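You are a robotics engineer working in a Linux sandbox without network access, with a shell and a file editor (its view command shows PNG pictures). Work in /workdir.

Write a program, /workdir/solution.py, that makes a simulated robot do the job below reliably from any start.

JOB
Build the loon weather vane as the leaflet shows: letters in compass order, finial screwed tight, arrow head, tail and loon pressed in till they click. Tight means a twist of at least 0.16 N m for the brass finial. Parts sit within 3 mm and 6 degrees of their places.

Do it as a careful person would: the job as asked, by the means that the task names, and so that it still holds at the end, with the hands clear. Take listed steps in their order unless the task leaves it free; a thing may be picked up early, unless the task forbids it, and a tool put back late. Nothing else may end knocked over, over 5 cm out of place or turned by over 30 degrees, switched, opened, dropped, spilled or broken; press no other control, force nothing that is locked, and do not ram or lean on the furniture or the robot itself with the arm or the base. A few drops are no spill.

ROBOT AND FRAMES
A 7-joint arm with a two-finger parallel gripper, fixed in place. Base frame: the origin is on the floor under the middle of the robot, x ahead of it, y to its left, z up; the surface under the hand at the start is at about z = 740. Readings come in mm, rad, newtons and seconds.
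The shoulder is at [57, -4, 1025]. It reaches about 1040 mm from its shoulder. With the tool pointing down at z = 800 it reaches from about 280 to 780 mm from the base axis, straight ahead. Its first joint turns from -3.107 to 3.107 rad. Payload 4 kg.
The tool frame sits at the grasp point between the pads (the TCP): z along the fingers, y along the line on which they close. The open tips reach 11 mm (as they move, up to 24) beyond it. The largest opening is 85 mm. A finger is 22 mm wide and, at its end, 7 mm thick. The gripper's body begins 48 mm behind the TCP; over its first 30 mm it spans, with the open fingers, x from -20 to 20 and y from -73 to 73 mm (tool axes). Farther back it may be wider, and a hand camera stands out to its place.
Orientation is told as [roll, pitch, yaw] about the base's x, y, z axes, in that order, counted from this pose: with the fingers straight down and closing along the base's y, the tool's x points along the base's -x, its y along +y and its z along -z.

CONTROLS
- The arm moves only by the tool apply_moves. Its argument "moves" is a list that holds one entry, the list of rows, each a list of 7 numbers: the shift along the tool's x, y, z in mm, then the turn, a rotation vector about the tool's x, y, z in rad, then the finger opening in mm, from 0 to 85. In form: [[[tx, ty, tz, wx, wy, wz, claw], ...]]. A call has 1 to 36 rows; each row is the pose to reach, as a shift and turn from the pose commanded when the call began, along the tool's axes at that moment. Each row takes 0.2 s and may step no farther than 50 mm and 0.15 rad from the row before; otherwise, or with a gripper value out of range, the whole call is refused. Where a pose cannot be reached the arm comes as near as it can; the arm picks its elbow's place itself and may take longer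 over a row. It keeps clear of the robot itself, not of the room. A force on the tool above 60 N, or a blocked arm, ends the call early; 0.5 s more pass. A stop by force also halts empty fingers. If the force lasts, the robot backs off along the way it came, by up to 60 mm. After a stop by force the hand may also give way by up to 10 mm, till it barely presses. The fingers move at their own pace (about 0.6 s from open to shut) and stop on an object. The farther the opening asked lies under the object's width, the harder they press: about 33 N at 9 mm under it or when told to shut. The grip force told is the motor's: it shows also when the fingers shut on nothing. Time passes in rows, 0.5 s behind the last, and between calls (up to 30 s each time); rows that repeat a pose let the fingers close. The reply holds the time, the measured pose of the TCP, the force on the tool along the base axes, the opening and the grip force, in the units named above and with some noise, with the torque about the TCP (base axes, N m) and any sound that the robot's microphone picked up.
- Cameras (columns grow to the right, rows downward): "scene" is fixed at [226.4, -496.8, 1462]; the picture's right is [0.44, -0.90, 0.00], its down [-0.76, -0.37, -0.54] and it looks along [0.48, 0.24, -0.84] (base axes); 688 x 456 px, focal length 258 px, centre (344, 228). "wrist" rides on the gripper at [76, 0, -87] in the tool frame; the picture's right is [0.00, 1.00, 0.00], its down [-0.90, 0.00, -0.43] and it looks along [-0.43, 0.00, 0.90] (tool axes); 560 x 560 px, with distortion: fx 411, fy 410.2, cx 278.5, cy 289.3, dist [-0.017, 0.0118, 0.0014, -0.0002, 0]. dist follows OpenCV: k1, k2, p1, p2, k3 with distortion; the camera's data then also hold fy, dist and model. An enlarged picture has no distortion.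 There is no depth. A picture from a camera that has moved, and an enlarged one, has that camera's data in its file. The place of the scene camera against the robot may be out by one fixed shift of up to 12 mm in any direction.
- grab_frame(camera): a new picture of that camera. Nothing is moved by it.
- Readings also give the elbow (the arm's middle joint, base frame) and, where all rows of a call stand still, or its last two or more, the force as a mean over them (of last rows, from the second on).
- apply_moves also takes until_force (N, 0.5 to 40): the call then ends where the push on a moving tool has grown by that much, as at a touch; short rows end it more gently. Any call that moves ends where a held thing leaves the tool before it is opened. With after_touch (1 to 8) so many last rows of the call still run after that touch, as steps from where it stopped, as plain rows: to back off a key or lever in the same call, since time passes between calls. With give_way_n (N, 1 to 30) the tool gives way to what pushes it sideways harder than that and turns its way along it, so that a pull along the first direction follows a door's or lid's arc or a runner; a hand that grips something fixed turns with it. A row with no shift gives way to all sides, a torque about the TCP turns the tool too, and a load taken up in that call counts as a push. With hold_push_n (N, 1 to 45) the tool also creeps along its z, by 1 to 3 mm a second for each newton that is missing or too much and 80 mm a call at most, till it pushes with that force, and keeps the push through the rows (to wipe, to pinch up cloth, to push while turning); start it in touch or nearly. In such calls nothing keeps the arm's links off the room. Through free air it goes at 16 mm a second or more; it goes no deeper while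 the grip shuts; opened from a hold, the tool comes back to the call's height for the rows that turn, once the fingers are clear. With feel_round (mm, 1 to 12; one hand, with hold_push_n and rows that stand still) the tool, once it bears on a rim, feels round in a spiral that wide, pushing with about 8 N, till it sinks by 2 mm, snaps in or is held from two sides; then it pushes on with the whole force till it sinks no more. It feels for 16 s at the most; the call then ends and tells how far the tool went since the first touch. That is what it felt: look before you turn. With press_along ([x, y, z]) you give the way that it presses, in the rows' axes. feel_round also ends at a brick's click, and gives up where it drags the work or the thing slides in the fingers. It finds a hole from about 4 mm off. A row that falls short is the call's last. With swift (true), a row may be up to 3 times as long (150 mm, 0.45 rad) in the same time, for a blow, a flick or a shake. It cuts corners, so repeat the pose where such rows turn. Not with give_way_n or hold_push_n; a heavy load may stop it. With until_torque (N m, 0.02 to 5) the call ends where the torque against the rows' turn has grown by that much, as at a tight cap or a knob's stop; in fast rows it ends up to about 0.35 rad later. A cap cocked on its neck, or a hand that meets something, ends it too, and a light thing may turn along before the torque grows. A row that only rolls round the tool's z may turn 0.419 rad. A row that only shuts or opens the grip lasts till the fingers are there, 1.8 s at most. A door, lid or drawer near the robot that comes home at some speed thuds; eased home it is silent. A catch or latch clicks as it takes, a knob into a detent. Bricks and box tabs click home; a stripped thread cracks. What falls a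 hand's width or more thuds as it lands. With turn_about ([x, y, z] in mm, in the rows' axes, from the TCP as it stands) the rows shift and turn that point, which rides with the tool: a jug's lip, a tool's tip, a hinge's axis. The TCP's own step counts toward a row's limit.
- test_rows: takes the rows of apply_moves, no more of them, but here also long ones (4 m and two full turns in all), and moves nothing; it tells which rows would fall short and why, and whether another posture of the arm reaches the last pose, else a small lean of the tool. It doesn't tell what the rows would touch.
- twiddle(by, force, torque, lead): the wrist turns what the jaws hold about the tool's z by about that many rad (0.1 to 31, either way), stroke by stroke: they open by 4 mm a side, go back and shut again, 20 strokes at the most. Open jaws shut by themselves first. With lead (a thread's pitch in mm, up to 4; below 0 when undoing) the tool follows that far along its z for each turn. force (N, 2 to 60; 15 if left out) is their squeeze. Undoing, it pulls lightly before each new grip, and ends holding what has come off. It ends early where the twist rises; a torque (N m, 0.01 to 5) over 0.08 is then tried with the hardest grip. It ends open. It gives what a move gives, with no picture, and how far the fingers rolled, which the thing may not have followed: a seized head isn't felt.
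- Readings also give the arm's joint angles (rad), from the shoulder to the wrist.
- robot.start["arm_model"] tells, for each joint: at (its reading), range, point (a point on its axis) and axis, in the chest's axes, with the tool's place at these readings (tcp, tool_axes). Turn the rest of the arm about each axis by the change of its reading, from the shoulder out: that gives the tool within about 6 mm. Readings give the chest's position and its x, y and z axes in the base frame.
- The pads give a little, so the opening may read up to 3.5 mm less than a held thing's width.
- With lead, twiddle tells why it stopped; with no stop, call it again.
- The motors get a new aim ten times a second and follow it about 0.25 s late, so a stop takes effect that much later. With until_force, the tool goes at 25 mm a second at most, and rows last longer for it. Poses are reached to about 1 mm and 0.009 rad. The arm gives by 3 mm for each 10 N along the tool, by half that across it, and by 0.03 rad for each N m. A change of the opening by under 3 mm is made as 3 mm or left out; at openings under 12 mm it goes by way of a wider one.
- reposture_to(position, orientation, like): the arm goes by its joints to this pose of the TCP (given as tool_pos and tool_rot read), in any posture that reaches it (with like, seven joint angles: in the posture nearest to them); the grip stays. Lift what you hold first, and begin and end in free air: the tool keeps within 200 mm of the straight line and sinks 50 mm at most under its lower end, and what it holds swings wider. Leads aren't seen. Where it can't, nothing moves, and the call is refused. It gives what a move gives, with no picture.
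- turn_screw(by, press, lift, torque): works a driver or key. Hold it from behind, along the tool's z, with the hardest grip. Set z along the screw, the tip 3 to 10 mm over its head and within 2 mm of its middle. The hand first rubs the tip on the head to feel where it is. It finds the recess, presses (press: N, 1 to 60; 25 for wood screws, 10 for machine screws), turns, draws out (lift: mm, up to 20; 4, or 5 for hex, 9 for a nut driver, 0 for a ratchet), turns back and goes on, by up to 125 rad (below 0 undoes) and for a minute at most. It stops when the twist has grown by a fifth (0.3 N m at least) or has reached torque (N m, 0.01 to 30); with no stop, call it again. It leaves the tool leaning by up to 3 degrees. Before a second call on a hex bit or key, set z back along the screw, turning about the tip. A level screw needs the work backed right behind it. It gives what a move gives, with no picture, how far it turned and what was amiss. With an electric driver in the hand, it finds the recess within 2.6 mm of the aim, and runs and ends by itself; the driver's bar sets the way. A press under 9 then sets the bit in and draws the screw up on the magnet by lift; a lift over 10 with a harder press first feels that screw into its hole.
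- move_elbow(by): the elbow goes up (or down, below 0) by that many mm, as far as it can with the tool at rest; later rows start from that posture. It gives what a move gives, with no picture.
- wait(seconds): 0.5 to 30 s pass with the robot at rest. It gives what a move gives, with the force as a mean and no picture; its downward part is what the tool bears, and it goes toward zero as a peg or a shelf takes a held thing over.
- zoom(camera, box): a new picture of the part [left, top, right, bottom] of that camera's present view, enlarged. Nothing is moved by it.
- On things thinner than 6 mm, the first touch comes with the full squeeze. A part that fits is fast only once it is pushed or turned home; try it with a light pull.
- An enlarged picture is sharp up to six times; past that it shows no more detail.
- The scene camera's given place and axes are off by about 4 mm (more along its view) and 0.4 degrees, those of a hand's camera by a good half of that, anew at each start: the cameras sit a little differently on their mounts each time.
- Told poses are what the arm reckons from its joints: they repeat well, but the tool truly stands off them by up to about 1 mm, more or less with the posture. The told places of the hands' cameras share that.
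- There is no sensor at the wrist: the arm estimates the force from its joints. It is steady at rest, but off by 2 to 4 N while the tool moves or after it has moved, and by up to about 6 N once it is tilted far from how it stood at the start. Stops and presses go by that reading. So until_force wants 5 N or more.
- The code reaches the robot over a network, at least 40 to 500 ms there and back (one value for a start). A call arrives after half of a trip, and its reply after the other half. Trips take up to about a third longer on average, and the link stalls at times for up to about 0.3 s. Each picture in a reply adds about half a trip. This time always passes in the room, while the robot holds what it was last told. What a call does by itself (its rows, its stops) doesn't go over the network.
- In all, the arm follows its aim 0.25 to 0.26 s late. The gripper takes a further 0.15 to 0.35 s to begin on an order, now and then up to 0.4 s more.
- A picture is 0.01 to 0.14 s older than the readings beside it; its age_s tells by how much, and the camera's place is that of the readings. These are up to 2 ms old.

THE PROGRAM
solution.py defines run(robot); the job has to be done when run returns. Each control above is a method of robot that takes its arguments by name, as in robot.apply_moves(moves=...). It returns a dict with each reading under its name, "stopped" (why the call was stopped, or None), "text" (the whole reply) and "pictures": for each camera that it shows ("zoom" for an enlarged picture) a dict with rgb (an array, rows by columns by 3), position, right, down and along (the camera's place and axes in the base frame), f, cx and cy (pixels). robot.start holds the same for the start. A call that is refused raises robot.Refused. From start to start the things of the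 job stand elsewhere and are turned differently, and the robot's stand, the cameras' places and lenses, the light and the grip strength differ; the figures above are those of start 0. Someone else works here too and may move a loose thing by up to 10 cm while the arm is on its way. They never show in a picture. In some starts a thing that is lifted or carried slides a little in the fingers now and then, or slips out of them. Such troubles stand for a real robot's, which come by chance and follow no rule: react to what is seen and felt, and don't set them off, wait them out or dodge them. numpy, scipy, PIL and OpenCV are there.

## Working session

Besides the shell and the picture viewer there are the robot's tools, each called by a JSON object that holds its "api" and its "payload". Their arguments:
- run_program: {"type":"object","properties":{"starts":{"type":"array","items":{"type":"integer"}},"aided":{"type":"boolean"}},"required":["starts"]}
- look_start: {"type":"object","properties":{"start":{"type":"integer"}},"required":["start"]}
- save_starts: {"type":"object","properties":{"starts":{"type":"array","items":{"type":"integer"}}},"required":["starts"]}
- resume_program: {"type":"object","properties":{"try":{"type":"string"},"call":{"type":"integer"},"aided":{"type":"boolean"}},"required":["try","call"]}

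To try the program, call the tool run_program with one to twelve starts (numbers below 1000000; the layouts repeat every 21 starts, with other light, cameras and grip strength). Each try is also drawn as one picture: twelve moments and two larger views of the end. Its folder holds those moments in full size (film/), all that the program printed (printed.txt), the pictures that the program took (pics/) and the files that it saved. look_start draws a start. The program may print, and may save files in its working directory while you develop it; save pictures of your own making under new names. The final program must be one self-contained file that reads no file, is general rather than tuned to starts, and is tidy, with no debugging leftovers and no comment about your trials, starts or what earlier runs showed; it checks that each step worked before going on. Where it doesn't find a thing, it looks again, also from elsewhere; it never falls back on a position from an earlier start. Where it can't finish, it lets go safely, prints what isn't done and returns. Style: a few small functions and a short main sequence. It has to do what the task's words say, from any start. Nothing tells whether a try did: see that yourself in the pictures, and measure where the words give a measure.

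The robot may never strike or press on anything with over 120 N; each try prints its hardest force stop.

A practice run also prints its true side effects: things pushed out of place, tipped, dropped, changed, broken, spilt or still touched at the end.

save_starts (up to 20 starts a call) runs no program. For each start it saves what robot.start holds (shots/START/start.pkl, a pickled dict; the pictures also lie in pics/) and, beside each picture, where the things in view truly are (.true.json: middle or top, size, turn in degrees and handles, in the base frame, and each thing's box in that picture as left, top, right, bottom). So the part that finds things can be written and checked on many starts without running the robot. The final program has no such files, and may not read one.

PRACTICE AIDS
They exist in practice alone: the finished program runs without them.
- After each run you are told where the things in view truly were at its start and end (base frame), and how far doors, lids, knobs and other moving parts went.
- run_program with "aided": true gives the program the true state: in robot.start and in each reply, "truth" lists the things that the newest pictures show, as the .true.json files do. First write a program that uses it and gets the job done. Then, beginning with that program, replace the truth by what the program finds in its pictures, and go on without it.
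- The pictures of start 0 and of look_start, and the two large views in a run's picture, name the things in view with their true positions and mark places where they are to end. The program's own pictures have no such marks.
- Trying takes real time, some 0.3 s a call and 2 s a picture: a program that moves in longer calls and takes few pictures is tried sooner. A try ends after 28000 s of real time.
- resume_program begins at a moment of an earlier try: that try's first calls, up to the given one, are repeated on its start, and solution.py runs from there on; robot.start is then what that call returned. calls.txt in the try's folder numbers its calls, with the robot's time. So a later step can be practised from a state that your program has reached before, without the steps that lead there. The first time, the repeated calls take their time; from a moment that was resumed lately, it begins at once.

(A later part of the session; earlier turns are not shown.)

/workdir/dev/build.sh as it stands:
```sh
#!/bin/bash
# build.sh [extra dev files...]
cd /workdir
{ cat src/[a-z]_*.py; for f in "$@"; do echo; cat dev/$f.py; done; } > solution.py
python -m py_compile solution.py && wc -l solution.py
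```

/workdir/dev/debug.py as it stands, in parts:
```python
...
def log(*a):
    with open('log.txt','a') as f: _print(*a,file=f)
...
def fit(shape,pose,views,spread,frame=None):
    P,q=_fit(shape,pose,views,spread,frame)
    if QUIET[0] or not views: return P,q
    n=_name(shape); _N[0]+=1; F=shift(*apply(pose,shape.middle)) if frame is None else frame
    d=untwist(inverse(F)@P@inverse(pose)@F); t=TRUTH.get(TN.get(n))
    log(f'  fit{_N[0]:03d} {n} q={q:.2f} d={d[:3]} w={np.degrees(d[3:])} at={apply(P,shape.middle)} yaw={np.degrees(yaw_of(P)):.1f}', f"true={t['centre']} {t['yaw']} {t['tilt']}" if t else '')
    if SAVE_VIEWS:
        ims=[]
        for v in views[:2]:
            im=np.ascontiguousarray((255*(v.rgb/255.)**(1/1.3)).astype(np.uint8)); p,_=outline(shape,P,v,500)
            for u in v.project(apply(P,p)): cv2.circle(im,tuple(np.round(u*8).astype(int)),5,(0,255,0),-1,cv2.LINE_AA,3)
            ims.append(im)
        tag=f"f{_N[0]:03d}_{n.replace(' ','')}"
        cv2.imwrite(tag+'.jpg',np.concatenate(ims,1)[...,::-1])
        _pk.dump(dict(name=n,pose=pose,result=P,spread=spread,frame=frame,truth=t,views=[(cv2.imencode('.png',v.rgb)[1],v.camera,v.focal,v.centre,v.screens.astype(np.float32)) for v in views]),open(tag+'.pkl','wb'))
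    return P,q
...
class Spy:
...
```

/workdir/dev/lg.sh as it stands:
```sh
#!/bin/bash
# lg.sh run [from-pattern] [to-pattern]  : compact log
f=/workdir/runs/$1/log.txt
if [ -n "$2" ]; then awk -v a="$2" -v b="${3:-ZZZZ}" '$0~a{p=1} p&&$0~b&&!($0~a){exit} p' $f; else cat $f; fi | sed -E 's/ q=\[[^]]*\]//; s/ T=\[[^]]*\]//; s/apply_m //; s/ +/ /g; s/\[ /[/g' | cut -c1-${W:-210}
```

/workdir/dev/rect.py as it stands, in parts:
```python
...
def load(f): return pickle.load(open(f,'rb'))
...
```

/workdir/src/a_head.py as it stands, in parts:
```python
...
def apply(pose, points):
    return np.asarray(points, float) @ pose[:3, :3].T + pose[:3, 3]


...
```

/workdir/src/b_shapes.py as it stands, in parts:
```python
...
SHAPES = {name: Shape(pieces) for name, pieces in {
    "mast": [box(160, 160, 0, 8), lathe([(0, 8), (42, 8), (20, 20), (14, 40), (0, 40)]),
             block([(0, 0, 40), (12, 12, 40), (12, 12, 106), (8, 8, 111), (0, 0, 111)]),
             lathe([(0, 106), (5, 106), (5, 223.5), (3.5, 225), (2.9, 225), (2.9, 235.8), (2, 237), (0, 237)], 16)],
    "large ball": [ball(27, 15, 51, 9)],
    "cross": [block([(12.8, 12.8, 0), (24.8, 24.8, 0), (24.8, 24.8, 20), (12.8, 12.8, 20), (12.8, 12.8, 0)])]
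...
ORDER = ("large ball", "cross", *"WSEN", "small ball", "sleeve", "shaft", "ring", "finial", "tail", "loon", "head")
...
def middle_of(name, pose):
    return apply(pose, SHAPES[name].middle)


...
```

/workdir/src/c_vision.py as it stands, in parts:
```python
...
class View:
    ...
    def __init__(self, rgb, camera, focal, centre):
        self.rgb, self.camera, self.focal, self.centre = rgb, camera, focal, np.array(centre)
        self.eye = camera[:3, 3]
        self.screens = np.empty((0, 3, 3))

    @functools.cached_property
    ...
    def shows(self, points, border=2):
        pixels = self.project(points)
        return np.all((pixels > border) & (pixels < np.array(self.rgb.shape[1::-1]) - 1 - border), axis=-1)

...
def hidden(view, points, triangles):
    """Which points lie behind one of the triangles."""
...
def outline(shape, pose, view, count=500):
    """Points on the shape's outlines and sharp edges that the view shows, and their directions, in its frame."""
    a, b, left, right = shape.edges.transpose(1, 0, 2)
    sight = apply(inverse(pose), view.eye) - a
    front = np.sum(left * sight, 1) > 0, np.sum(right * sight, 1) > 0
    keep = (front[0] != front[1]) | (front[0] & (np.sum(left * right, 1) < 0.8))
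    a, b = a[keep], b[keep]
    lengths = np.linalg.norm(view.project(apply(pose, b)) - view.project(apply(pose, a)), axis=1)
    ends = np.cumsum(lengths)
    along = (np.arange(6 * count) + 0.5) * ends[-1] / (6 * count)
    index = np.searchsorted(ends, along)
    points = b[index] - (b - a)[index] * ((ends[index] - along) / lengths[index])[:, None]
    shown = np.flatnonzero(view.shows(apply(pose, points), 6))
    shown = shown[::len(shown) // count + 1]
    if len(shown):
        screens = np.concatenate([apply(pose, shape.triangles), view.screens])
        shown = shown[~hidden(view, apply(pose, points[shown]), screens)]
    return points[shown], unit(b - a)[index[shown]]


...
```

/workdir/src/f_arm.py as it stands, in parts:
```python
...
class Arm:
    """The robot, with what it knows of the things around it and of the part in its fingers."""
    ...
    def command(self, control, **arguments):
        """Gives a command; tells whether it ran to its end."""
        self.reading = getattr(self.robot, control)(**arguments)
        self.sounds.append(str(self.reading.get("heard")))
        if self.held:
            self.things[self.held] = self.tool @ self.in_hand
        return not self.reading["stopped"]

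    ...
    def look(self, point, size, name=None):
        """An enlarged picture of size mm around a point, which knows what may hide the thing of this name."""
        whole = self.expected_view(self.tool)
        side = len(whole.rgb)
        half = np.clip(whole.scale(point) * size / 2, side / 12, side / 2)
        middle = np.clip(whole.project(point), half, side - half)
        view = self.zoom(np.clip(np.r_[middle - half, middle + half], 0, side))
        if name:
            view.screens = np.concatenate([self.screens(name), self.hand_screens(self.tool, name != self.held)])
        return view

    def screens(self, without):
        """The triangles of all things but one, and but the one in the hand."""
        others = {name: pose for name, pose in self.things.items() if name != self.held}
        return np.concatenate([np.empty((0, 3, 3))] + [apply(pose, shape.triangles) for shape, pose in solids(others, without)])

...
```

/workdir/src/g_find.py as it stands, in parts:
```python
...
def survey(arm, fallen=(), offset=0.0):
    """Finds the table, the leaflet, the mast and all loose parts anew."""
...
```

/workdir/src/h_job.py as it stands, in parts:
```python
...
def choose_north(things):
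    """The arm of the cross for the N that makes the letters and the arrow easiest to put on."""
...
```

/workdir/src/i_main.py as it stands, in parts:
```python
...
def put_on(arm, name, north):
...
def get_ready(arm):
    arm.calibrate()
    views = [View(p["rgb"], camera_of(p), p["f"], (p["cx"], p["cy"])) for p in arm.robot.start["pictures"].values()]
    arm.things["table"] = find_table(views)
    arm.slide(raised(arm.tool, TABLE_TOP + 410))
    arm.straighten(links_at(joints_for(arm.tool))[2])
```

View /workdir/v/a.png

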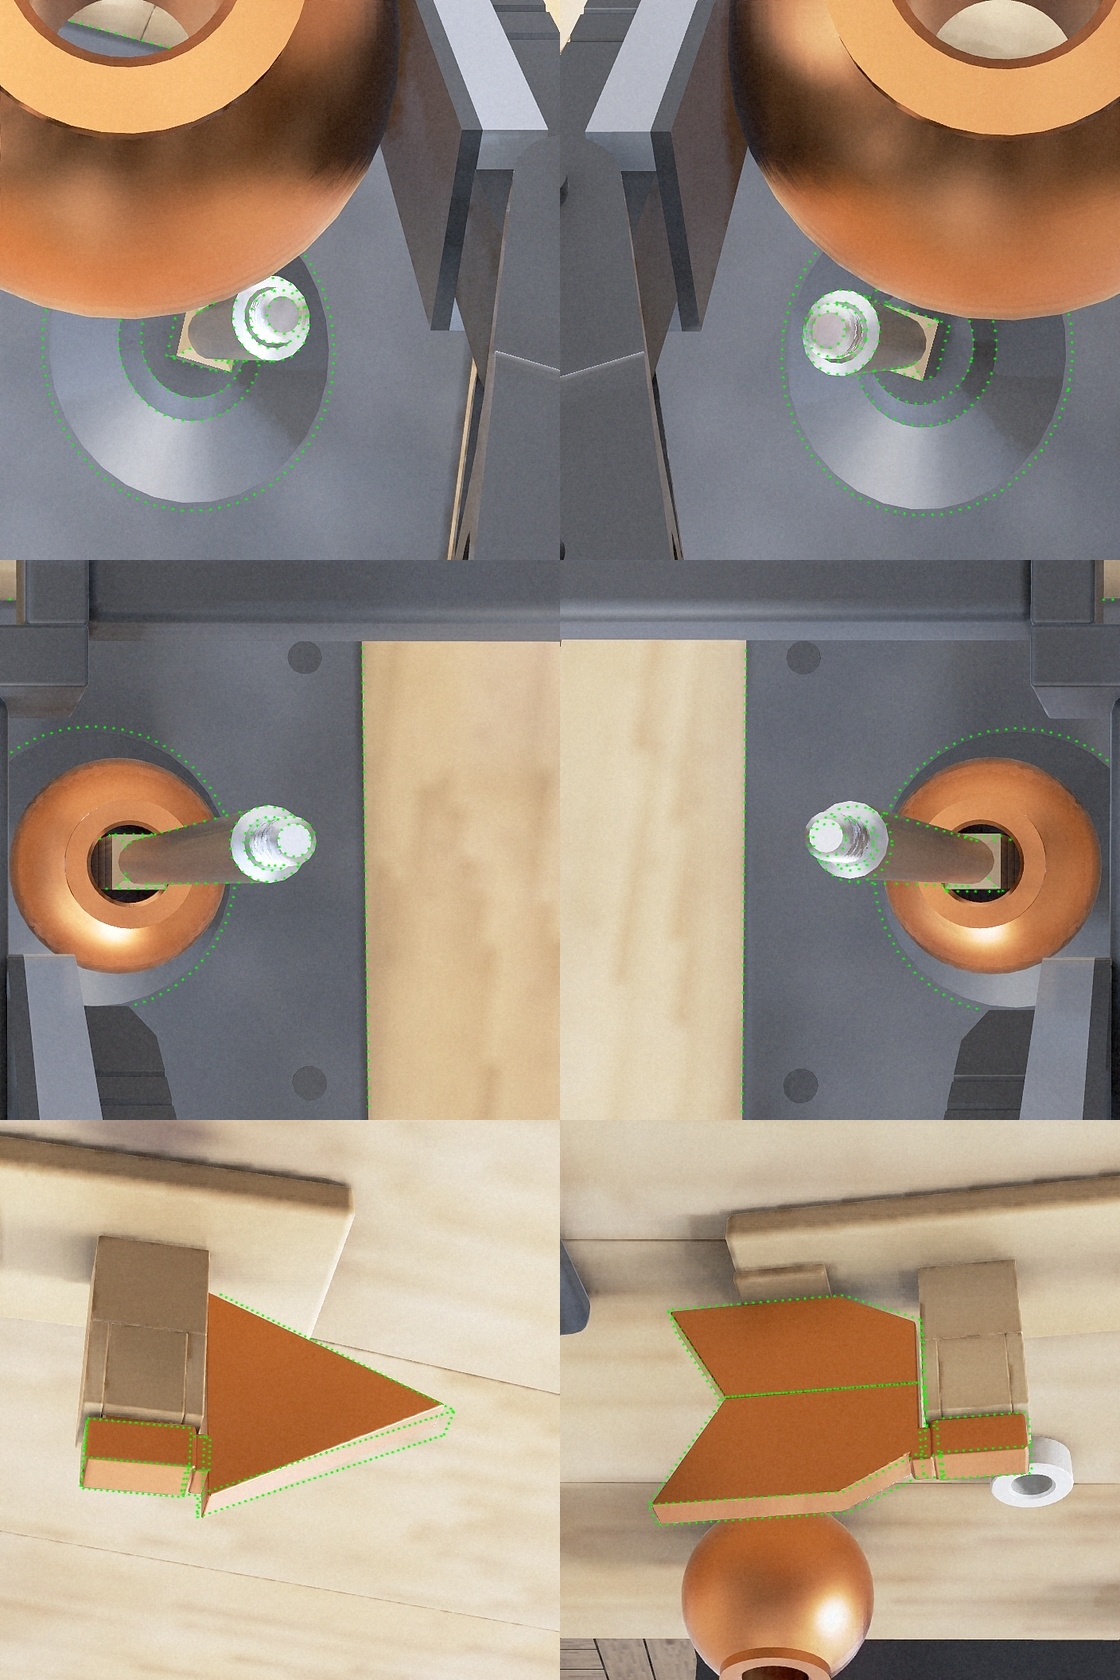

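```bash
cd /workdir; python - <<'EOF'
p='/workdir/src/c_vision.py'; s=open(p).read()
s=s.replace("""        self.screens = np.empty((0, 3, 3))
""","""        self.screens, self.focus, self.depth = np.empty((0, 3, 3)), self.eye, np.inf
""")
s=s.replace("""    shown = np.flatnonzero(view.shows(apply(pose, points), 6))
""","""    placed = apply(pose, points)
    shown = np.flatnonzero(view.shows(placed, 6) & (np.linalg.norm(placed - view.focus, axis=1) < view.depth))
""")
s=s.replace("~hidden(view, apply(pose, points[shown]), screens)","~hidden(view, placed[shown], screens)")
open(p,'w').write(s)
p='/workdir/src/f_arm.py'; s=open(p).read()
s=s.replace("""        if name:
            view.screens""","""        if name:
            view.focus, view.depth = point, size
            view.screens""")
open(p,'w').write(s)
p='/workdir/src/b_shapes.py'; s=open(p).read()
s=s.replace("(0, 8), (42, 8)","(0, 8), (40, 8)")
open(p,'w').write(s)
p='/workdir/dev/debug.py'; s=open(p).read()
s=s.replace("v.screens.astype(np.float32)) for v","v.screens.astype(np.float32),v.focus,v.depth) for v")
s=s.replace("s._n=0;","s._n=globals().get('FIRST',0);")
open(p,'w').write(s)
EOF
cat > dev/x3.py <<'EOF'
def save_state(arm,north,tag):
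    _pk.dump(dict(things=arm.things,built=arm.built,held=arm.held,in_hand=arm.in_hand,mount=arm.mount,opening=arm.opening,north=north,lens={**arm.lens,'rgb':None}),open(f'state_{arm.robot._n}_{tag.replace(" ","")}.pkl','wb'))
def run(robot):
    if 'STATE' in globals():
        import base64
        S=_pk.loads(base64.b64decode(STATE)); north=S.pop('north'); S['lens']['rgb']=np.zeros((560,560,3),np.uint8)
        arm=Arm.__new__(Arm); arm.robot=Spy(robot); arm.sounds=[]; arm.__dict__.update(S); arm.command('wait',seconds=0.5)
    else:
        arm=Arm(Spy(robot))
        get_ready(arm)
        survey(arm)
        log({n:middle_of(n,p).round(1).tolist() for n,p in arm.things.items() if n in SHAPES})
        north=choose_north(arm.things)
    for name in ORDER:
        if name in arm.built: continue
        save_state(arm,north,name)
        log('=====',name)
        put_on(arm,name,north)
EOF
cat > dev/res.py <<'EOF'
# res.py run part  -> writes dev/state.py, prints the call number
import sys,glob,pickle,base64
f=sorted(glob.glob(f'/workdir/runs/{sys.argv[1]}/state_*_{sys.argv[2]}.pkl'),key=lambda f:int(f.split('state_')[1].split('_')[0]))[0]; n=int(f.split('state_')[1].split('_')[0])
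S=pickle.load(open(f,'rb')); S['lens']={**S['lens'],'rgb':None}
open('/workdir/dev/state.py','w').write(f"FIRST={n}\nSTATE={base64.b64encode(pickle.dumps(S))!r}\n"); print('call',n)
EOF
python dev/res.py 016_start2 cross; sed -n 86,92p runs/016_start2/calls.txt; dev/build.sh state debug x3
```

```text
call 89
86 143.0 s zoom
87 145.2 s apply_moves
88 146.5 s apply_moves
89 146.7 s zoom
90 148.8 s apply_moves
91 156.4 s apply_moves
92 156.6 s zoom
1457 solution.py
```

{"api": "resume_program", "payload": {"try": "016_start2", "call": 89, "aided": true}}

```text
start 2: the program crashed; ended at 548 s after 270 calls; force stops 0; side effects: wv finial is still touched; picture: runs/017_start2/film.png
truly, at the start (base frame, mm): weather vane mast middle [492.0, 305.0, 858.0], turned 98.0 degrees; large copper ball middle [326.0, 175.0, 765.0], turned 170.0 degrees; compass cross middle [604.0, 656.0, 750.0], turned 32.0 degrees; north letter middle [335.0, 475.0, 780.0], turned -90.0 degrees; east letter middle [335.0, 615.0, 780.0], turned -90.0 degrees; south letter middle [335.0, 405.0, 780.0], turned -90.0 degrees; west letter middle [335.0, 545.0, 781.0], turned -90.0 degrees; small copper ball middle [279.0, 19.0, 758.0], turned 119.0 degrees; long brass sleeve middle [335.0, -12.0, 761.0], turned -80.0 degrees; arrow shaft middle [590.0, 5.0, 754.0], turned 68.0 degrees; white bearing ring middle [358.0, 107.0, 744.0], turned -171.0 degrees; brass finial middle [271.0, 411.0, 754.0], turned 60.0 degrees; arrow head middle [468.0, -66.0, 777.0], turned -82.0 degrees; loon figure middle [452.0, 45.0, 804.0], turned -82.0 degrees; arrow tail middle [436.0, 158.0, 776.0], turned -82.0 degrees; letter holder middle [335.0, 510.0, 752.0], turned -90.0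 degrees
truly, at the end (base frame, mm): weather vane mast middle [522.0, 267.0, 858.0], turned 126.0 degrees; large copper ball middle [523.0, 267.0, 805.0], turned 25.0 degrees; compass cross middle [522.0, 267.0, 841.0], turned 122.0 degrees; north letter middle [497.0, -60.0, 750.0], turned 4.0 degrees; east letter middle [439.0, 214.0, 866.0], turned -148.0 degrees; south letter middle [469.0, 350.0, 866.0], turned -58.0 degrees; west letter middle [619.0, 352.0, 744.0], turned 103.0 degrees; small copper ball middle [522.0, 267.0, 869.0], turned 154.0 degrees; long brass sleeve middle [522.0, 267.0, 907.0], turned -74.0 degrees; arrow shaft middle [522.0, 267.0, 941.0], turned -18.0 degrees; white bearing ring middle [522.0, 267.0, 960.0], turned 156.0 degrees; brass finial middle [492.0, 304.0, 1007.0], turned -142.0 degrees; arrow head middle [468.0, -66.0, 777.0], turned -82.0 degrees; loon figure middle [452.0, 45.0, 804.0], turned -82.0 degrees; arrow tail middle [436.0, 158.0, 776.0], turned -82.0 degrees; ornament holder middle [451.0, 51.0, 763.0], turned -82.0 degrees
cross gap -2.573737980498777
W gap -2.097721041825821
S gap -4.063949000052503
E gap -3.096816681681048
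N gap -2.196283448221493
small ball gap 0.10687617703320029
sleeve gap -0.720479575112563
shaft gap -0.690600560746816
ring gap -0.6334566051050388
Traceback (most recent call last):
  File "solution.py", line 1457, in run
    put_on(arm,name,north)
    ~~~~~~^^^^^^^^^^^^^^^^
  File "solution.py", line 1346, in put_on
    seat, gap = insert(arm, north)
                ~~~~~~^^^^^^^^^^^^
  File "solution.py", line 1321, in insert
    measure_entry(arm, host, apply(seat, (0, 0, depth if host == "mast" else 0)))
    ~~~~~~~~~~~~~^^^^^^^^^^^^^^^^^^^^^^^^^^^^^^^^^^^^^^^^^^^^^^^^^^^^^^^^^^^^^^^^
  File "solution.py", line 1237, in measure_entry
    raise Setback(f"the {host} isn't where it was")
<run_path>.Setback: the mast isn't where it was
```

```bash
cd /workdir; W=190 dev/lg.sh 017_start2 "===== cross" "===== small"
```

```text
===== cross
PICK cross cost=1.55 at=[57.19 -0. 28.05] w=10 lean=30
#91 t=150 n=2 p=[507.4 267.4 833.1] F=[-1.2 1.8 -0.3] g=24.3/0.0 
#92 t=157 n=33 p=[524.7 607.9 834.8] F=[-2.1 1.2 2.7] g=24.3/0.2 
 fit001 cross q=0.83 d=[2.18 0.95 0. ] w=[0. -0. -0.01] at=[606.48 657.67 750. ] yaw=-148.4 true=[604.0, 656.0, 750.0] 32.0 0
#94 t=159 n=1 p=[543.3 618.6 799.8] F=[-0.8 0.1 3.2] g=24.3/0.2 
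 fit002 cross q=0.84 d=[0.33 0.83 0. ] w=[0. 0. 0.05] at=[606.81 658.5 750. ] yaw=-148.3 true=[604.0, 656.0, 750.0] 32.0 0
#96 t=160 n=1 p=[542.6 618.3 796. ] F=[-2.9 -0.6 0.7] g=24.3/0.1 
#97 t=161 n=1 p=[542.6 619.1 797. ] F=[-2.5 -0.8 0.7] g=24.3/0.0 
#98 t=162 n=1 p=[543.9 619.9 798.3] F=[-2.6 -1. 1.8] g=24.3/0.0 
#99 t=164 n=7 {'until_force': 10} p=[557.7 628.4 768.3] F=[-3. -1.4 2. ] g=24.3/0.1 
#100 t=165 n=2 p=[557.6 628.4 768.1] F=[-3.2 -2.9 3.7] g=9.9/26.1 
#101 t=167 n=3 p=[557.5 627.7 802.2] F=[-2.4 -0.5 -1. ] g=9.9/26.7 
 fit003 cross q=0.77 d=[-3.51 0.04 -1.28] w=[-0.02 -0.44 0.06] at=[603.38 655.92 782.85] yaw=-148.4 true=[603.0, 656.0, 784.0] 32.0 0
#103 t=173 n=24 p=[498.3 249.7 1020.1] F=[-1.3 0.7 -1.4] g=9.9/26.8 
#104 t=174 n=2 p=[454.5 270.1 1020. ] F=[-0.7 0.3 -2. ] g=9.9/27.1 
#106 t=176 n=4 p=[534.5 279.8 1019.6] F=[-2.7 1.8 -0.3] g=9.9/27.0 
#108 t=177 n=2 p=[499.1 250. 1020.6] F=[0.2 0.8 -2.1] g=9.9/27.0 
 fit004 mast q=0.92 d=[-0.08 -0.01 0.73] w=[0. -0. -0.] at=[491.78 304.34 859.09] yaw=8.1 true=[492.0, 305.0, 858.0] 98.0 0
 fit005 cross q=0.75 d=[-0.52 -0.02 0.89] w=[-0.01 0.8 0.01] at=[491.49 303.73 1001.7 ] yaw=-81.9 true=[491.0, 304.0, 1003.0] 98.0 1
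#110 t=179 n=1 p=[499.5 251.4 1010.9] F=[-1.6 0.7 0.1] g=9.9/26.6 
#111 t=180 n=1 p=[499.3 249.8 1011.5] F=[-1.7 1.5 -0.5] g=9.9/27.0 
#112 t=180 n=1 p=[499.3 251.3 1011. ] F=[-1.8 1.4 -1.1] g=9.9/26.5 
#113 t=181 n=1 p=[499.2 251. 1011.9] F=[-0.2 1.1 -0.6] g=9.9/26.7 
#114 t=188 n=31 {'until_force': 8} p=[499.8 251. 858.8] F=[-1.8 0.3 0.8] g=9.9/26.8 
 fit006 cross q=0.74 d=[0.53 -0.04 -0.69] w=[0. -1.24 -0. ] at=[492.15 304.38 839.02] yaw=-81.8 true=[492.0, 305.0, 841.0] 98.0 0
#116 t=190 n=2 p=[500. 250.7 858.6] F=[-1.4 0.3 0.3] g=19.8/0.1 
#117 t=191 n=3 p=[502.5 231. 892.9] F=[-0.6 1.7 0. ] g=19.8/0.1 
 fit007 cross q=0.81 d=[0.19 0.11 -1.19] w=[0.1 -0.01 0.01] at=[491.97 304.46 840.4 ] yaw=-81.8 true=[492.0, 305.0, 841.0] 98.0 0
===== W
PICK W cost=0.35 at=[-0. -0. 34.97] w=8 lean=0
#119 t=193 n=2 p=[502.4 231.3 892.8] F=[-0.6 0.9 0.6] g=22.4/0.0 
#120 t=198 n=21 p=[335.1 544.7 876.3] F=[-2.9 -0.3 1.3] g=22.4/0.0 
 fit008 W q=0.82 d=[-0.22 0.35 0.01] w=[0.35 0.38 -0.71] at=[335.42 544.56 780.85] yaw=-90.3 true=[335.0, 545.0, 781.0] -90.0 0
#122 t=199 n=1 p=[335.8 544. 832.7] F=[-1.5 -1. -0.2] g=22.4/0.1 
 fit009 W q=0.83 d=[0.09 0.1 0.02] w=[-0.05 -0.65 -0.24] at=[335.53 544.65 780.88] yaw=-90.6 true=[335.0, 545.0, 781.0] -90.0 0
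#124 t=202 n=7 {'until_force': 10} p=[335.3 544.9 799.1] F=[-1.8 -0.3 1.1] g=22.4/0.1 
#125 t=203 n=2 p=[335.3 545.1 799.3] F=[-1.7 -0.3 0.5] g=8.0/26.9 
#126 t=205 n=3 p=[335.7 545.2 834. ] F=[-2.9 -0.6 0.6] g=8.0/26.6 
 fit010 W q=0.87 d=[-0.34 0.04 0.54] w=[0. 0.35 0. ] at=[335.66 544.33 815.04] yaw=-90.4 true=[335.0, 545.0, 816.0] -90.0 0
#128 t=210 n=16 p=[588.4 318.3 916.2] F=[-1.4 -0.6 -0.5] g=8.0/26.9 
#129 t=212 n=2 p=[582.8 356.8 915.2] F=[-1.1 -0.4 -0.5] g=8.0/26.7 
#131 t=214 n=4 p=[594.3 279.6 916.5] F=[-2.6 0.1 0.2] g=8.0/26.7 
#133 t=216 n=2 p=[588.4 316.7 915.5] F=[-3.2 -0.9 1.1] g=8.0/26.9 
 fit011 cross q=0.62 d=[0.01 0.24 -1.26] w=[0.17 -0.22 -0.02] at=[492.02 304.76 838.73] yaw=-81.9 true=[492.0, 305.0, 841.0] 98.0 0
 fit012 W q=0.86 d=[0.04 0.03 0.08] w=[0. 0.04 0. ] at=[587.67 316.6 896.46] yaw=-172.0 true=[588.0, 317.0, 897.0] -172.0 0
#135 t=218 n=1 p=[589.3 319.1 904.1] F=[-2. -1.2 0.9] g=8.0/27.3 
#136 t=219 n=1 p=[589.4 318.9 902.6] F=[-1.2 -0.7 0.2] g=8.0/26.9 
#137 t=220 n=1 p=[589.5 318.9 902.8] F=[-1.3 -0.7 0.2] g=8.0/26.8 
#138 t=222 n=7 {'until_force': 8} p=[589.3 318.3 882.6] F=[-5.6 0.1 1.6] g=8.0/27.0 
 fit013 W q=0.92 d=[0.45 -0. -0.37] w=[-0. 0.01 0.01] at=[589.12 318.3 863.93] yaw=-172.0 true=[589.0, 319.0, 864.0] -172.0 0
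#140 t=224 n=2 p=[590.1 318. 882.3] F=[-2.2 -1. -0.9] g=17.1/0.2 
#141 t=226 n=3 p=[588.4 319.5 921.3] F=[-1. -0.7 0.8] g=17.1/0.0 
 fit014 W q=0.85 d=[1.84 0.49 -2.17] w=[-0.4 0.49 0.22] at=[590.77 318.99 863.86] yaw=-171.6 true=[590.0, 319.0, 863.0] -172.0 2
===== S
PICK S cost=0.36 at=[-0. -0. 34.97] w=8 lean=0
#143 t=228 n=2 p=[588.5 319.3 921.3] F=[-1. -0.8 0.7] g=22.4/0.0 
#144 t=232 n=15 p=[336. 404.3 874.1] F=[-2.7 -0.2 0.2] g=22.4/0.1 
 fit015 S q=0.95 d=[0.7 -0.31 -0.01] w=[0.13 -0.76 1.24] at=[335.41 404.88 780.49] yaw=-89.9 true=[335.0, 405.0, 780.0] -90.0 0
#146 t=233 n=1 p=[335.2 405. 834.4] F=[-3. -0.4 0. ] g=22.4/0.1 
 fit016 S q=0.95 d=[0.3 -0.07 -0.02] w=[0. 0.36 -0.17] at=[335.34 404.48 780.47] yaw=-90.1 true=[335.0, 405.0, 780.0] -90.0 0
#148 t=236 n=8 {'until_force': 10} p=[335.8 403.7 797.9] F=[-0.7 -0.7 -0.4] g=22.4/0.1 
#149 t=237 n=1 p=[335.2 404.5 800.3] F=[-1.8 1. 1. ] g=22.4/0.0 
#150 t=238 n=1 p=[336.2 404.7 798.7] F=[-3.2 -0.7 -0.3] g=22.4/0.0 
#151 t=239 n=1 p=[334.9 404.7 799.1] F=[-2.4 -0.7 0.5] g=22.4/0.0 
#152 t=240 n=2 p=[335. 404.8 799.2] F=[-2.5 -0.7 0.5] g=8.0/27.2 
#153 t=241 n=3 p=[334.8 404.4 834.2] F=[-1.8 -0.8 -1. ] g=8.0/26.8 
 fit017 S q=0.92 d=[-0.98 0.04 1.72] w=[0.01 1.32 -0. ] at=[334.83 403.23 813.75] yaw=-90.3 true=[335.0, 405.0, 816.0] -90.0 0
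#155 t=244 n=9 p=[479. 403.4 916.5] F=[-2.1 0.5 2.3] g=8.0/27.1 
#156 t=245 n=2 p=[438.1 397.2 915.7] F=[-2.5 -2.4 1.1] g=8.0/26.8 
#158 t=247 n=4 p=[519. 409.6 915.9] F=[-1.2 -0.3 -0.4] g=8.0/26.4 
#160 t=249 n=2 p=[478.8 403.4 916.7] F=[-2.1 0. -0.2] g=8.0/27.4 
 fit018 cross q=0.69 d=[0.03 -1.19 0.47] w=[-0.66 -0.59 0.66] at=[493.27 303.63 840.46] yaw=-81.2 true=[492.0, 305.0, 841.0] 98.0 2
 fit019 S q=0.94 d=[-0.76 0.01 1.02] w=[-0. -0.45 0. ] at=[479.41 401.28 895.26] yaw=-81.8 true=[479.0, 403.0, 898.0] -82.0 1
#162 t=250 n=1 p=[477.3 402.8 905.6] F=[-1.7 -0.5 1. ] g=8.0/27.0 
#163 t=252 n=8 {'until_force': 8} p=[477.5 403.2 883.6] F=[-2.5 0.1 0.3] g=8.0/27.0 
 fit020 S q=0.94 d=[-0.14 0.01 0.16] w=[-0. 0. -0.] at=[478.35 400.74 862.03] yaw=-80.9 true=[477.0, 403.0, 865.0] -81.0 2
#165 t=254 n=2 p=[477.5 403.2 884. ] F=[-2.5 0.2 0.4] g=17.1/0.0 
#166 t=256 n=3 p=[476.7 404.1 924.1] F=[-3.5 -0.1 0.5] g=17.1/0.1 
 fit021 S q=0.91 d=[1.13 2.09 -1.9 ] w=[-0.39 0.57 1.84] at=[479.03 402.74 864.2 ] yaw=-79.4 true=[478.0, 403.0, 864.0] -81.0 2
===== E
PICK E cost=0.55 at=[0. 0. 34.97] w=8 lean=0
#168 t=257 n=2 p=[476.8 404.1 923.8] F=[-3.6 -0.2 0.7] g=22.4/0.1 
#169 t=264 n=31 p=[335.3 614.7 874.4] F=[-1.8 -0.4 0.4] g=22.4/0.1 
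 fit022 E q=0.89 d=[-0.97 0.04 -0.03] w=[-0.12 -0.34 0.14] at=[335.31 615.6 780.47] yaw=-89.7 true=[335.0, 615.0, 780.0] -90.0 0
#171 t=266 n=1 p=[335.4 615.1 833.5] F=[-2.5 -0.7 -0.2] g=22.4/0.0 
 fit023 E q=0.90 d=[0.45 -0.2 -0.03] w=[-0.31 0.77 -0.2 ] at=[335.21 614.93 780.44] yaw=-89.9 true=[335.0, 615.0, 780.0] -90.0 0
#173 t=268 n=7 {'until_force': 10} p=[335.5 614.9 799. ] F=[-1.4 0.1 1.2] g=22.4/0.1 
#174 t=270 n=2 p=[335.5 614.9 799.3] F=[-1.4 0.6 1.4] g=7.6/25.8 
#175 t=271 n=3 p=[335.7 614.6 834.2] F=[-2.4 -1. 0.8] g=7.6/26.5 
 fit024 E q=0.74 d=[-0.84 -0.08 0.4 ] w=[-0.01 0.86 0. ] at=[335.92 615.36 814.94] yaw=-90.2 true=[335.0, 615.0, 815.0] -90.0 0
#177 t=279 n=36 p=[410. 346.1 956. ] F=[-1.6 0.9 0.1] g=7.6/26.7 
#178 t=282 n=8 p=[395. 288.9 913.8] F=[-2.1 -1.7 0.7] g=7.6/27.0 
#179 t=283 n=2 p=[401.3 249.4 914.2] F=[-3. -1.4 0.4] g=7.6/27.1 
#181 t=285 n=4 p=[388.6 328.7 913.1] F=[-1.3 -0.8 0. ] g=7.6/26.8 
#183 t=286 n=2 p=[395.1 288.2 914.1] F=[-2.1 0.8 -0.4] g=7.6/26.7 
 fit025 cross q=0.69 d=[-0.55 2.79 4.91] w=[-0.42 -0.15 -0.57] at=[492.89 305.39 845.51] yaw=-81.8 true=[492.0, 305.0, 841.0] 98.0 2
 fit026 E q=0.76 d=[-0.37 0. 0.06] w=[0. -1.18 0. ] at=[396.87 288.09 894.84] yaw=-171.1 true=[396.0, 288.0, 895.0] -171.0 2
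#185 t=288 n=1 p=[394.3 292.5 907.8] F=[-3. -1.5 0.7] g=7.6/27.0 
#186 t=289 n=1 p=[394.2 292.3 907.8] F=[-2.8 -1.5 0.7] g=7.6/26.8 
#187 t=291 n=7 {'until_force': 8} p=[394.1 291.5 886.5] F=[-3. 0.4 1.5] g=7.6/26.8 
 fit027 E q=0.75 d=[0.45 -0.01 -0.29] w=[0. 1.25 0. ] at=[394.87 291.18 867.47] yaw=-172.1 true=[394.0, 291.0, 868.0] -172.0 1
#189 t=293 n=2 p=[394.3 291.6 886.9] F=[-3. 0.5 1.8] g=16.7/0.1 
#190 t=294 n=3 p=[393.8 291.9 927.3] F=[-2.2 -1.5 -1.6] g=16.7/0.1 
 fit028 E q=0.93 d=[-0.34 -1.5 -4.11] w=[0.19 0.4 -0.52] at=[395.12 290.22 866.46] yaw=-172.3 true=[394.0, 291.0, 866.0] -172.0 0
===== N
PICK N cost=0.43 at=[0. 0. 34.97] w=8 lean=0
#192 t=296 n=2 p=[393.6 292.2 927. ] F=[-2.1 -1.5 -1.6] g=22.0/0.2 
#193 t=304 n=36 p=[341. 465.6 950.2] F=[-0.8 0.1 1.2] g=22.0/0.0 
#194 t=305 n=5 p=[337.1 475.3 874.4] F=[-1.7 0.3 0.5] g=22.0/0.0 
#195 t=307 move_el n=0 {'by': 200} p=[336.9 475.2 874.9] F=[-2.1 0.2 0.5] g=22.0/0.1 {'out of reach, approached as far as the arm can': 'row 1'}
 fit029 N q=0.95 d=[-0.13 -0.83 -0.02] w=[0.06 0.34 1.5 ] at=[335.42 475.16 780.48] yaw=-89.5 true=[335.0, 475.0, 780.0] -90.0 0
#197 t=308 n=1 p=[335.9 474.8 833.9] F=[-2.7 -0.7 -0.1] g=22.0/0.0 
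 fit030 N q=0.97 d=[-0.33 0.42 -0.03] w=[-0.09 0.13 -0.76] at=[335.86 475.46 780.46] yaw=-90.3 true=[335.0, 475.0, 780.0] -90.0 0
#199 t=310 n=1 p=[335.8 475.8 833.9] F=[-3. 0.1 -0.5] g=22.0/0.1 
#200 t=310 n=1 p=[335.7 476. 833.9] F=[-2.5 -0.1 -0.7] g=22.0/0.0 
#201 t=312 n=7 {'until_force': 10} p=[335.8 475.7 798.4] F=[-1.4 0.4 0.9] g=22.0/0.1 
#202 t=314 n=2 p=[335.8 475.8 798.6] F=[-1.2 0.6 1.2] g=8.0/27.3 
#203 t=315 n=3 p=[335.5 475.5 834.2] F=[-1.5 -0.2 -1. ] g=8.0/27.1 
 fit031 N q=0.97 d=[0.07 0.04 0.54] w=[0.01 0.03 0.01] at=[335.46 475.09 815.51] yaw=-90.6 true=[335.0, 474.0, 816.0] -91.0 0
#205 t=320 n=19 p=[506.8 209.3 919.3] F=[-2.5 -0.3 0.5] g=8.0/26.5 
#206 t=322 n=2 p=[546.6 215.4 919.1] F=[-1.3 -0.6 0. ] g=8.0/26.4 
#208 t=324 n=4 p=[466.7 203.9 919.4] F=[-2.9 -0.4 -0.2] g=8.0/26.4 
#210 t=325 n=2 p=[507.3 209.3 919. ] F=[-3. -0.7 0.2] g=8.0/26.4 
 fit032 cross q=0.82 d=[-1.66 0.22 -8.19] w=[0.4 0.66 0.5 ] at=[490.26 305.56 838.17] yaw=-81.3 true=[491.0, 305.0, 841.0] 98.0 0
 fit033 N q=0.96 d=[0. -0.04 0.01] w=[-0.01 -0. 0. ] at=[507.68 208.58 900.31] yaw=-81.8 true=[507.0, 208.0, 901.0] -82.0 1
#212 t=326 n=1 p=[505.3 208.8 902.4] F=[-2.3 0.4 -0.5] g=8.0/27.1 
#213 t=327 n=1 p=[504.1 210.2 902.2] F=[-1.4 -1.1 0.5] g=8.0/26.7 
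#214 t=328 n=1 p=[504.6 209.2 902.1] F=[-2.4 -1.2 1. ] g=8.0/26.2 
#215 t=330 n=7 {'until_force': 8} p=[505.4 209.3 882. ] F=[-1.3 -0.7 1.9] g=8.0/26.7 
 fit034 N q=0.97 d=[-0.13 -0.02 0.08] w=[-0.01 -0.13 0.01] at=[505.67 208.73 863.23] yaw=-81.3 true=[506.0, 208.0, 864.0] -81.0 1
#217 t=332 n=2 p=[505.2 209.8 881.5] F=[-0.9 0.5 1.9] g=17.1/0.0 
#218 t=334 n=3 p=[504.3 210. 921.3] F=[-2.3 -0.7 0.2] g=17.1/0.1 
 fit035 N q=0.97 d=[0.75 -0.52 0.25] w=[0.45 0.17 0.03] at=[505.74 208.37 865.67] yaw=-81.2 true=[506.0, 208.0, 866.0] -82.0 0
```

View /workdir/runs/017_start2/film.png

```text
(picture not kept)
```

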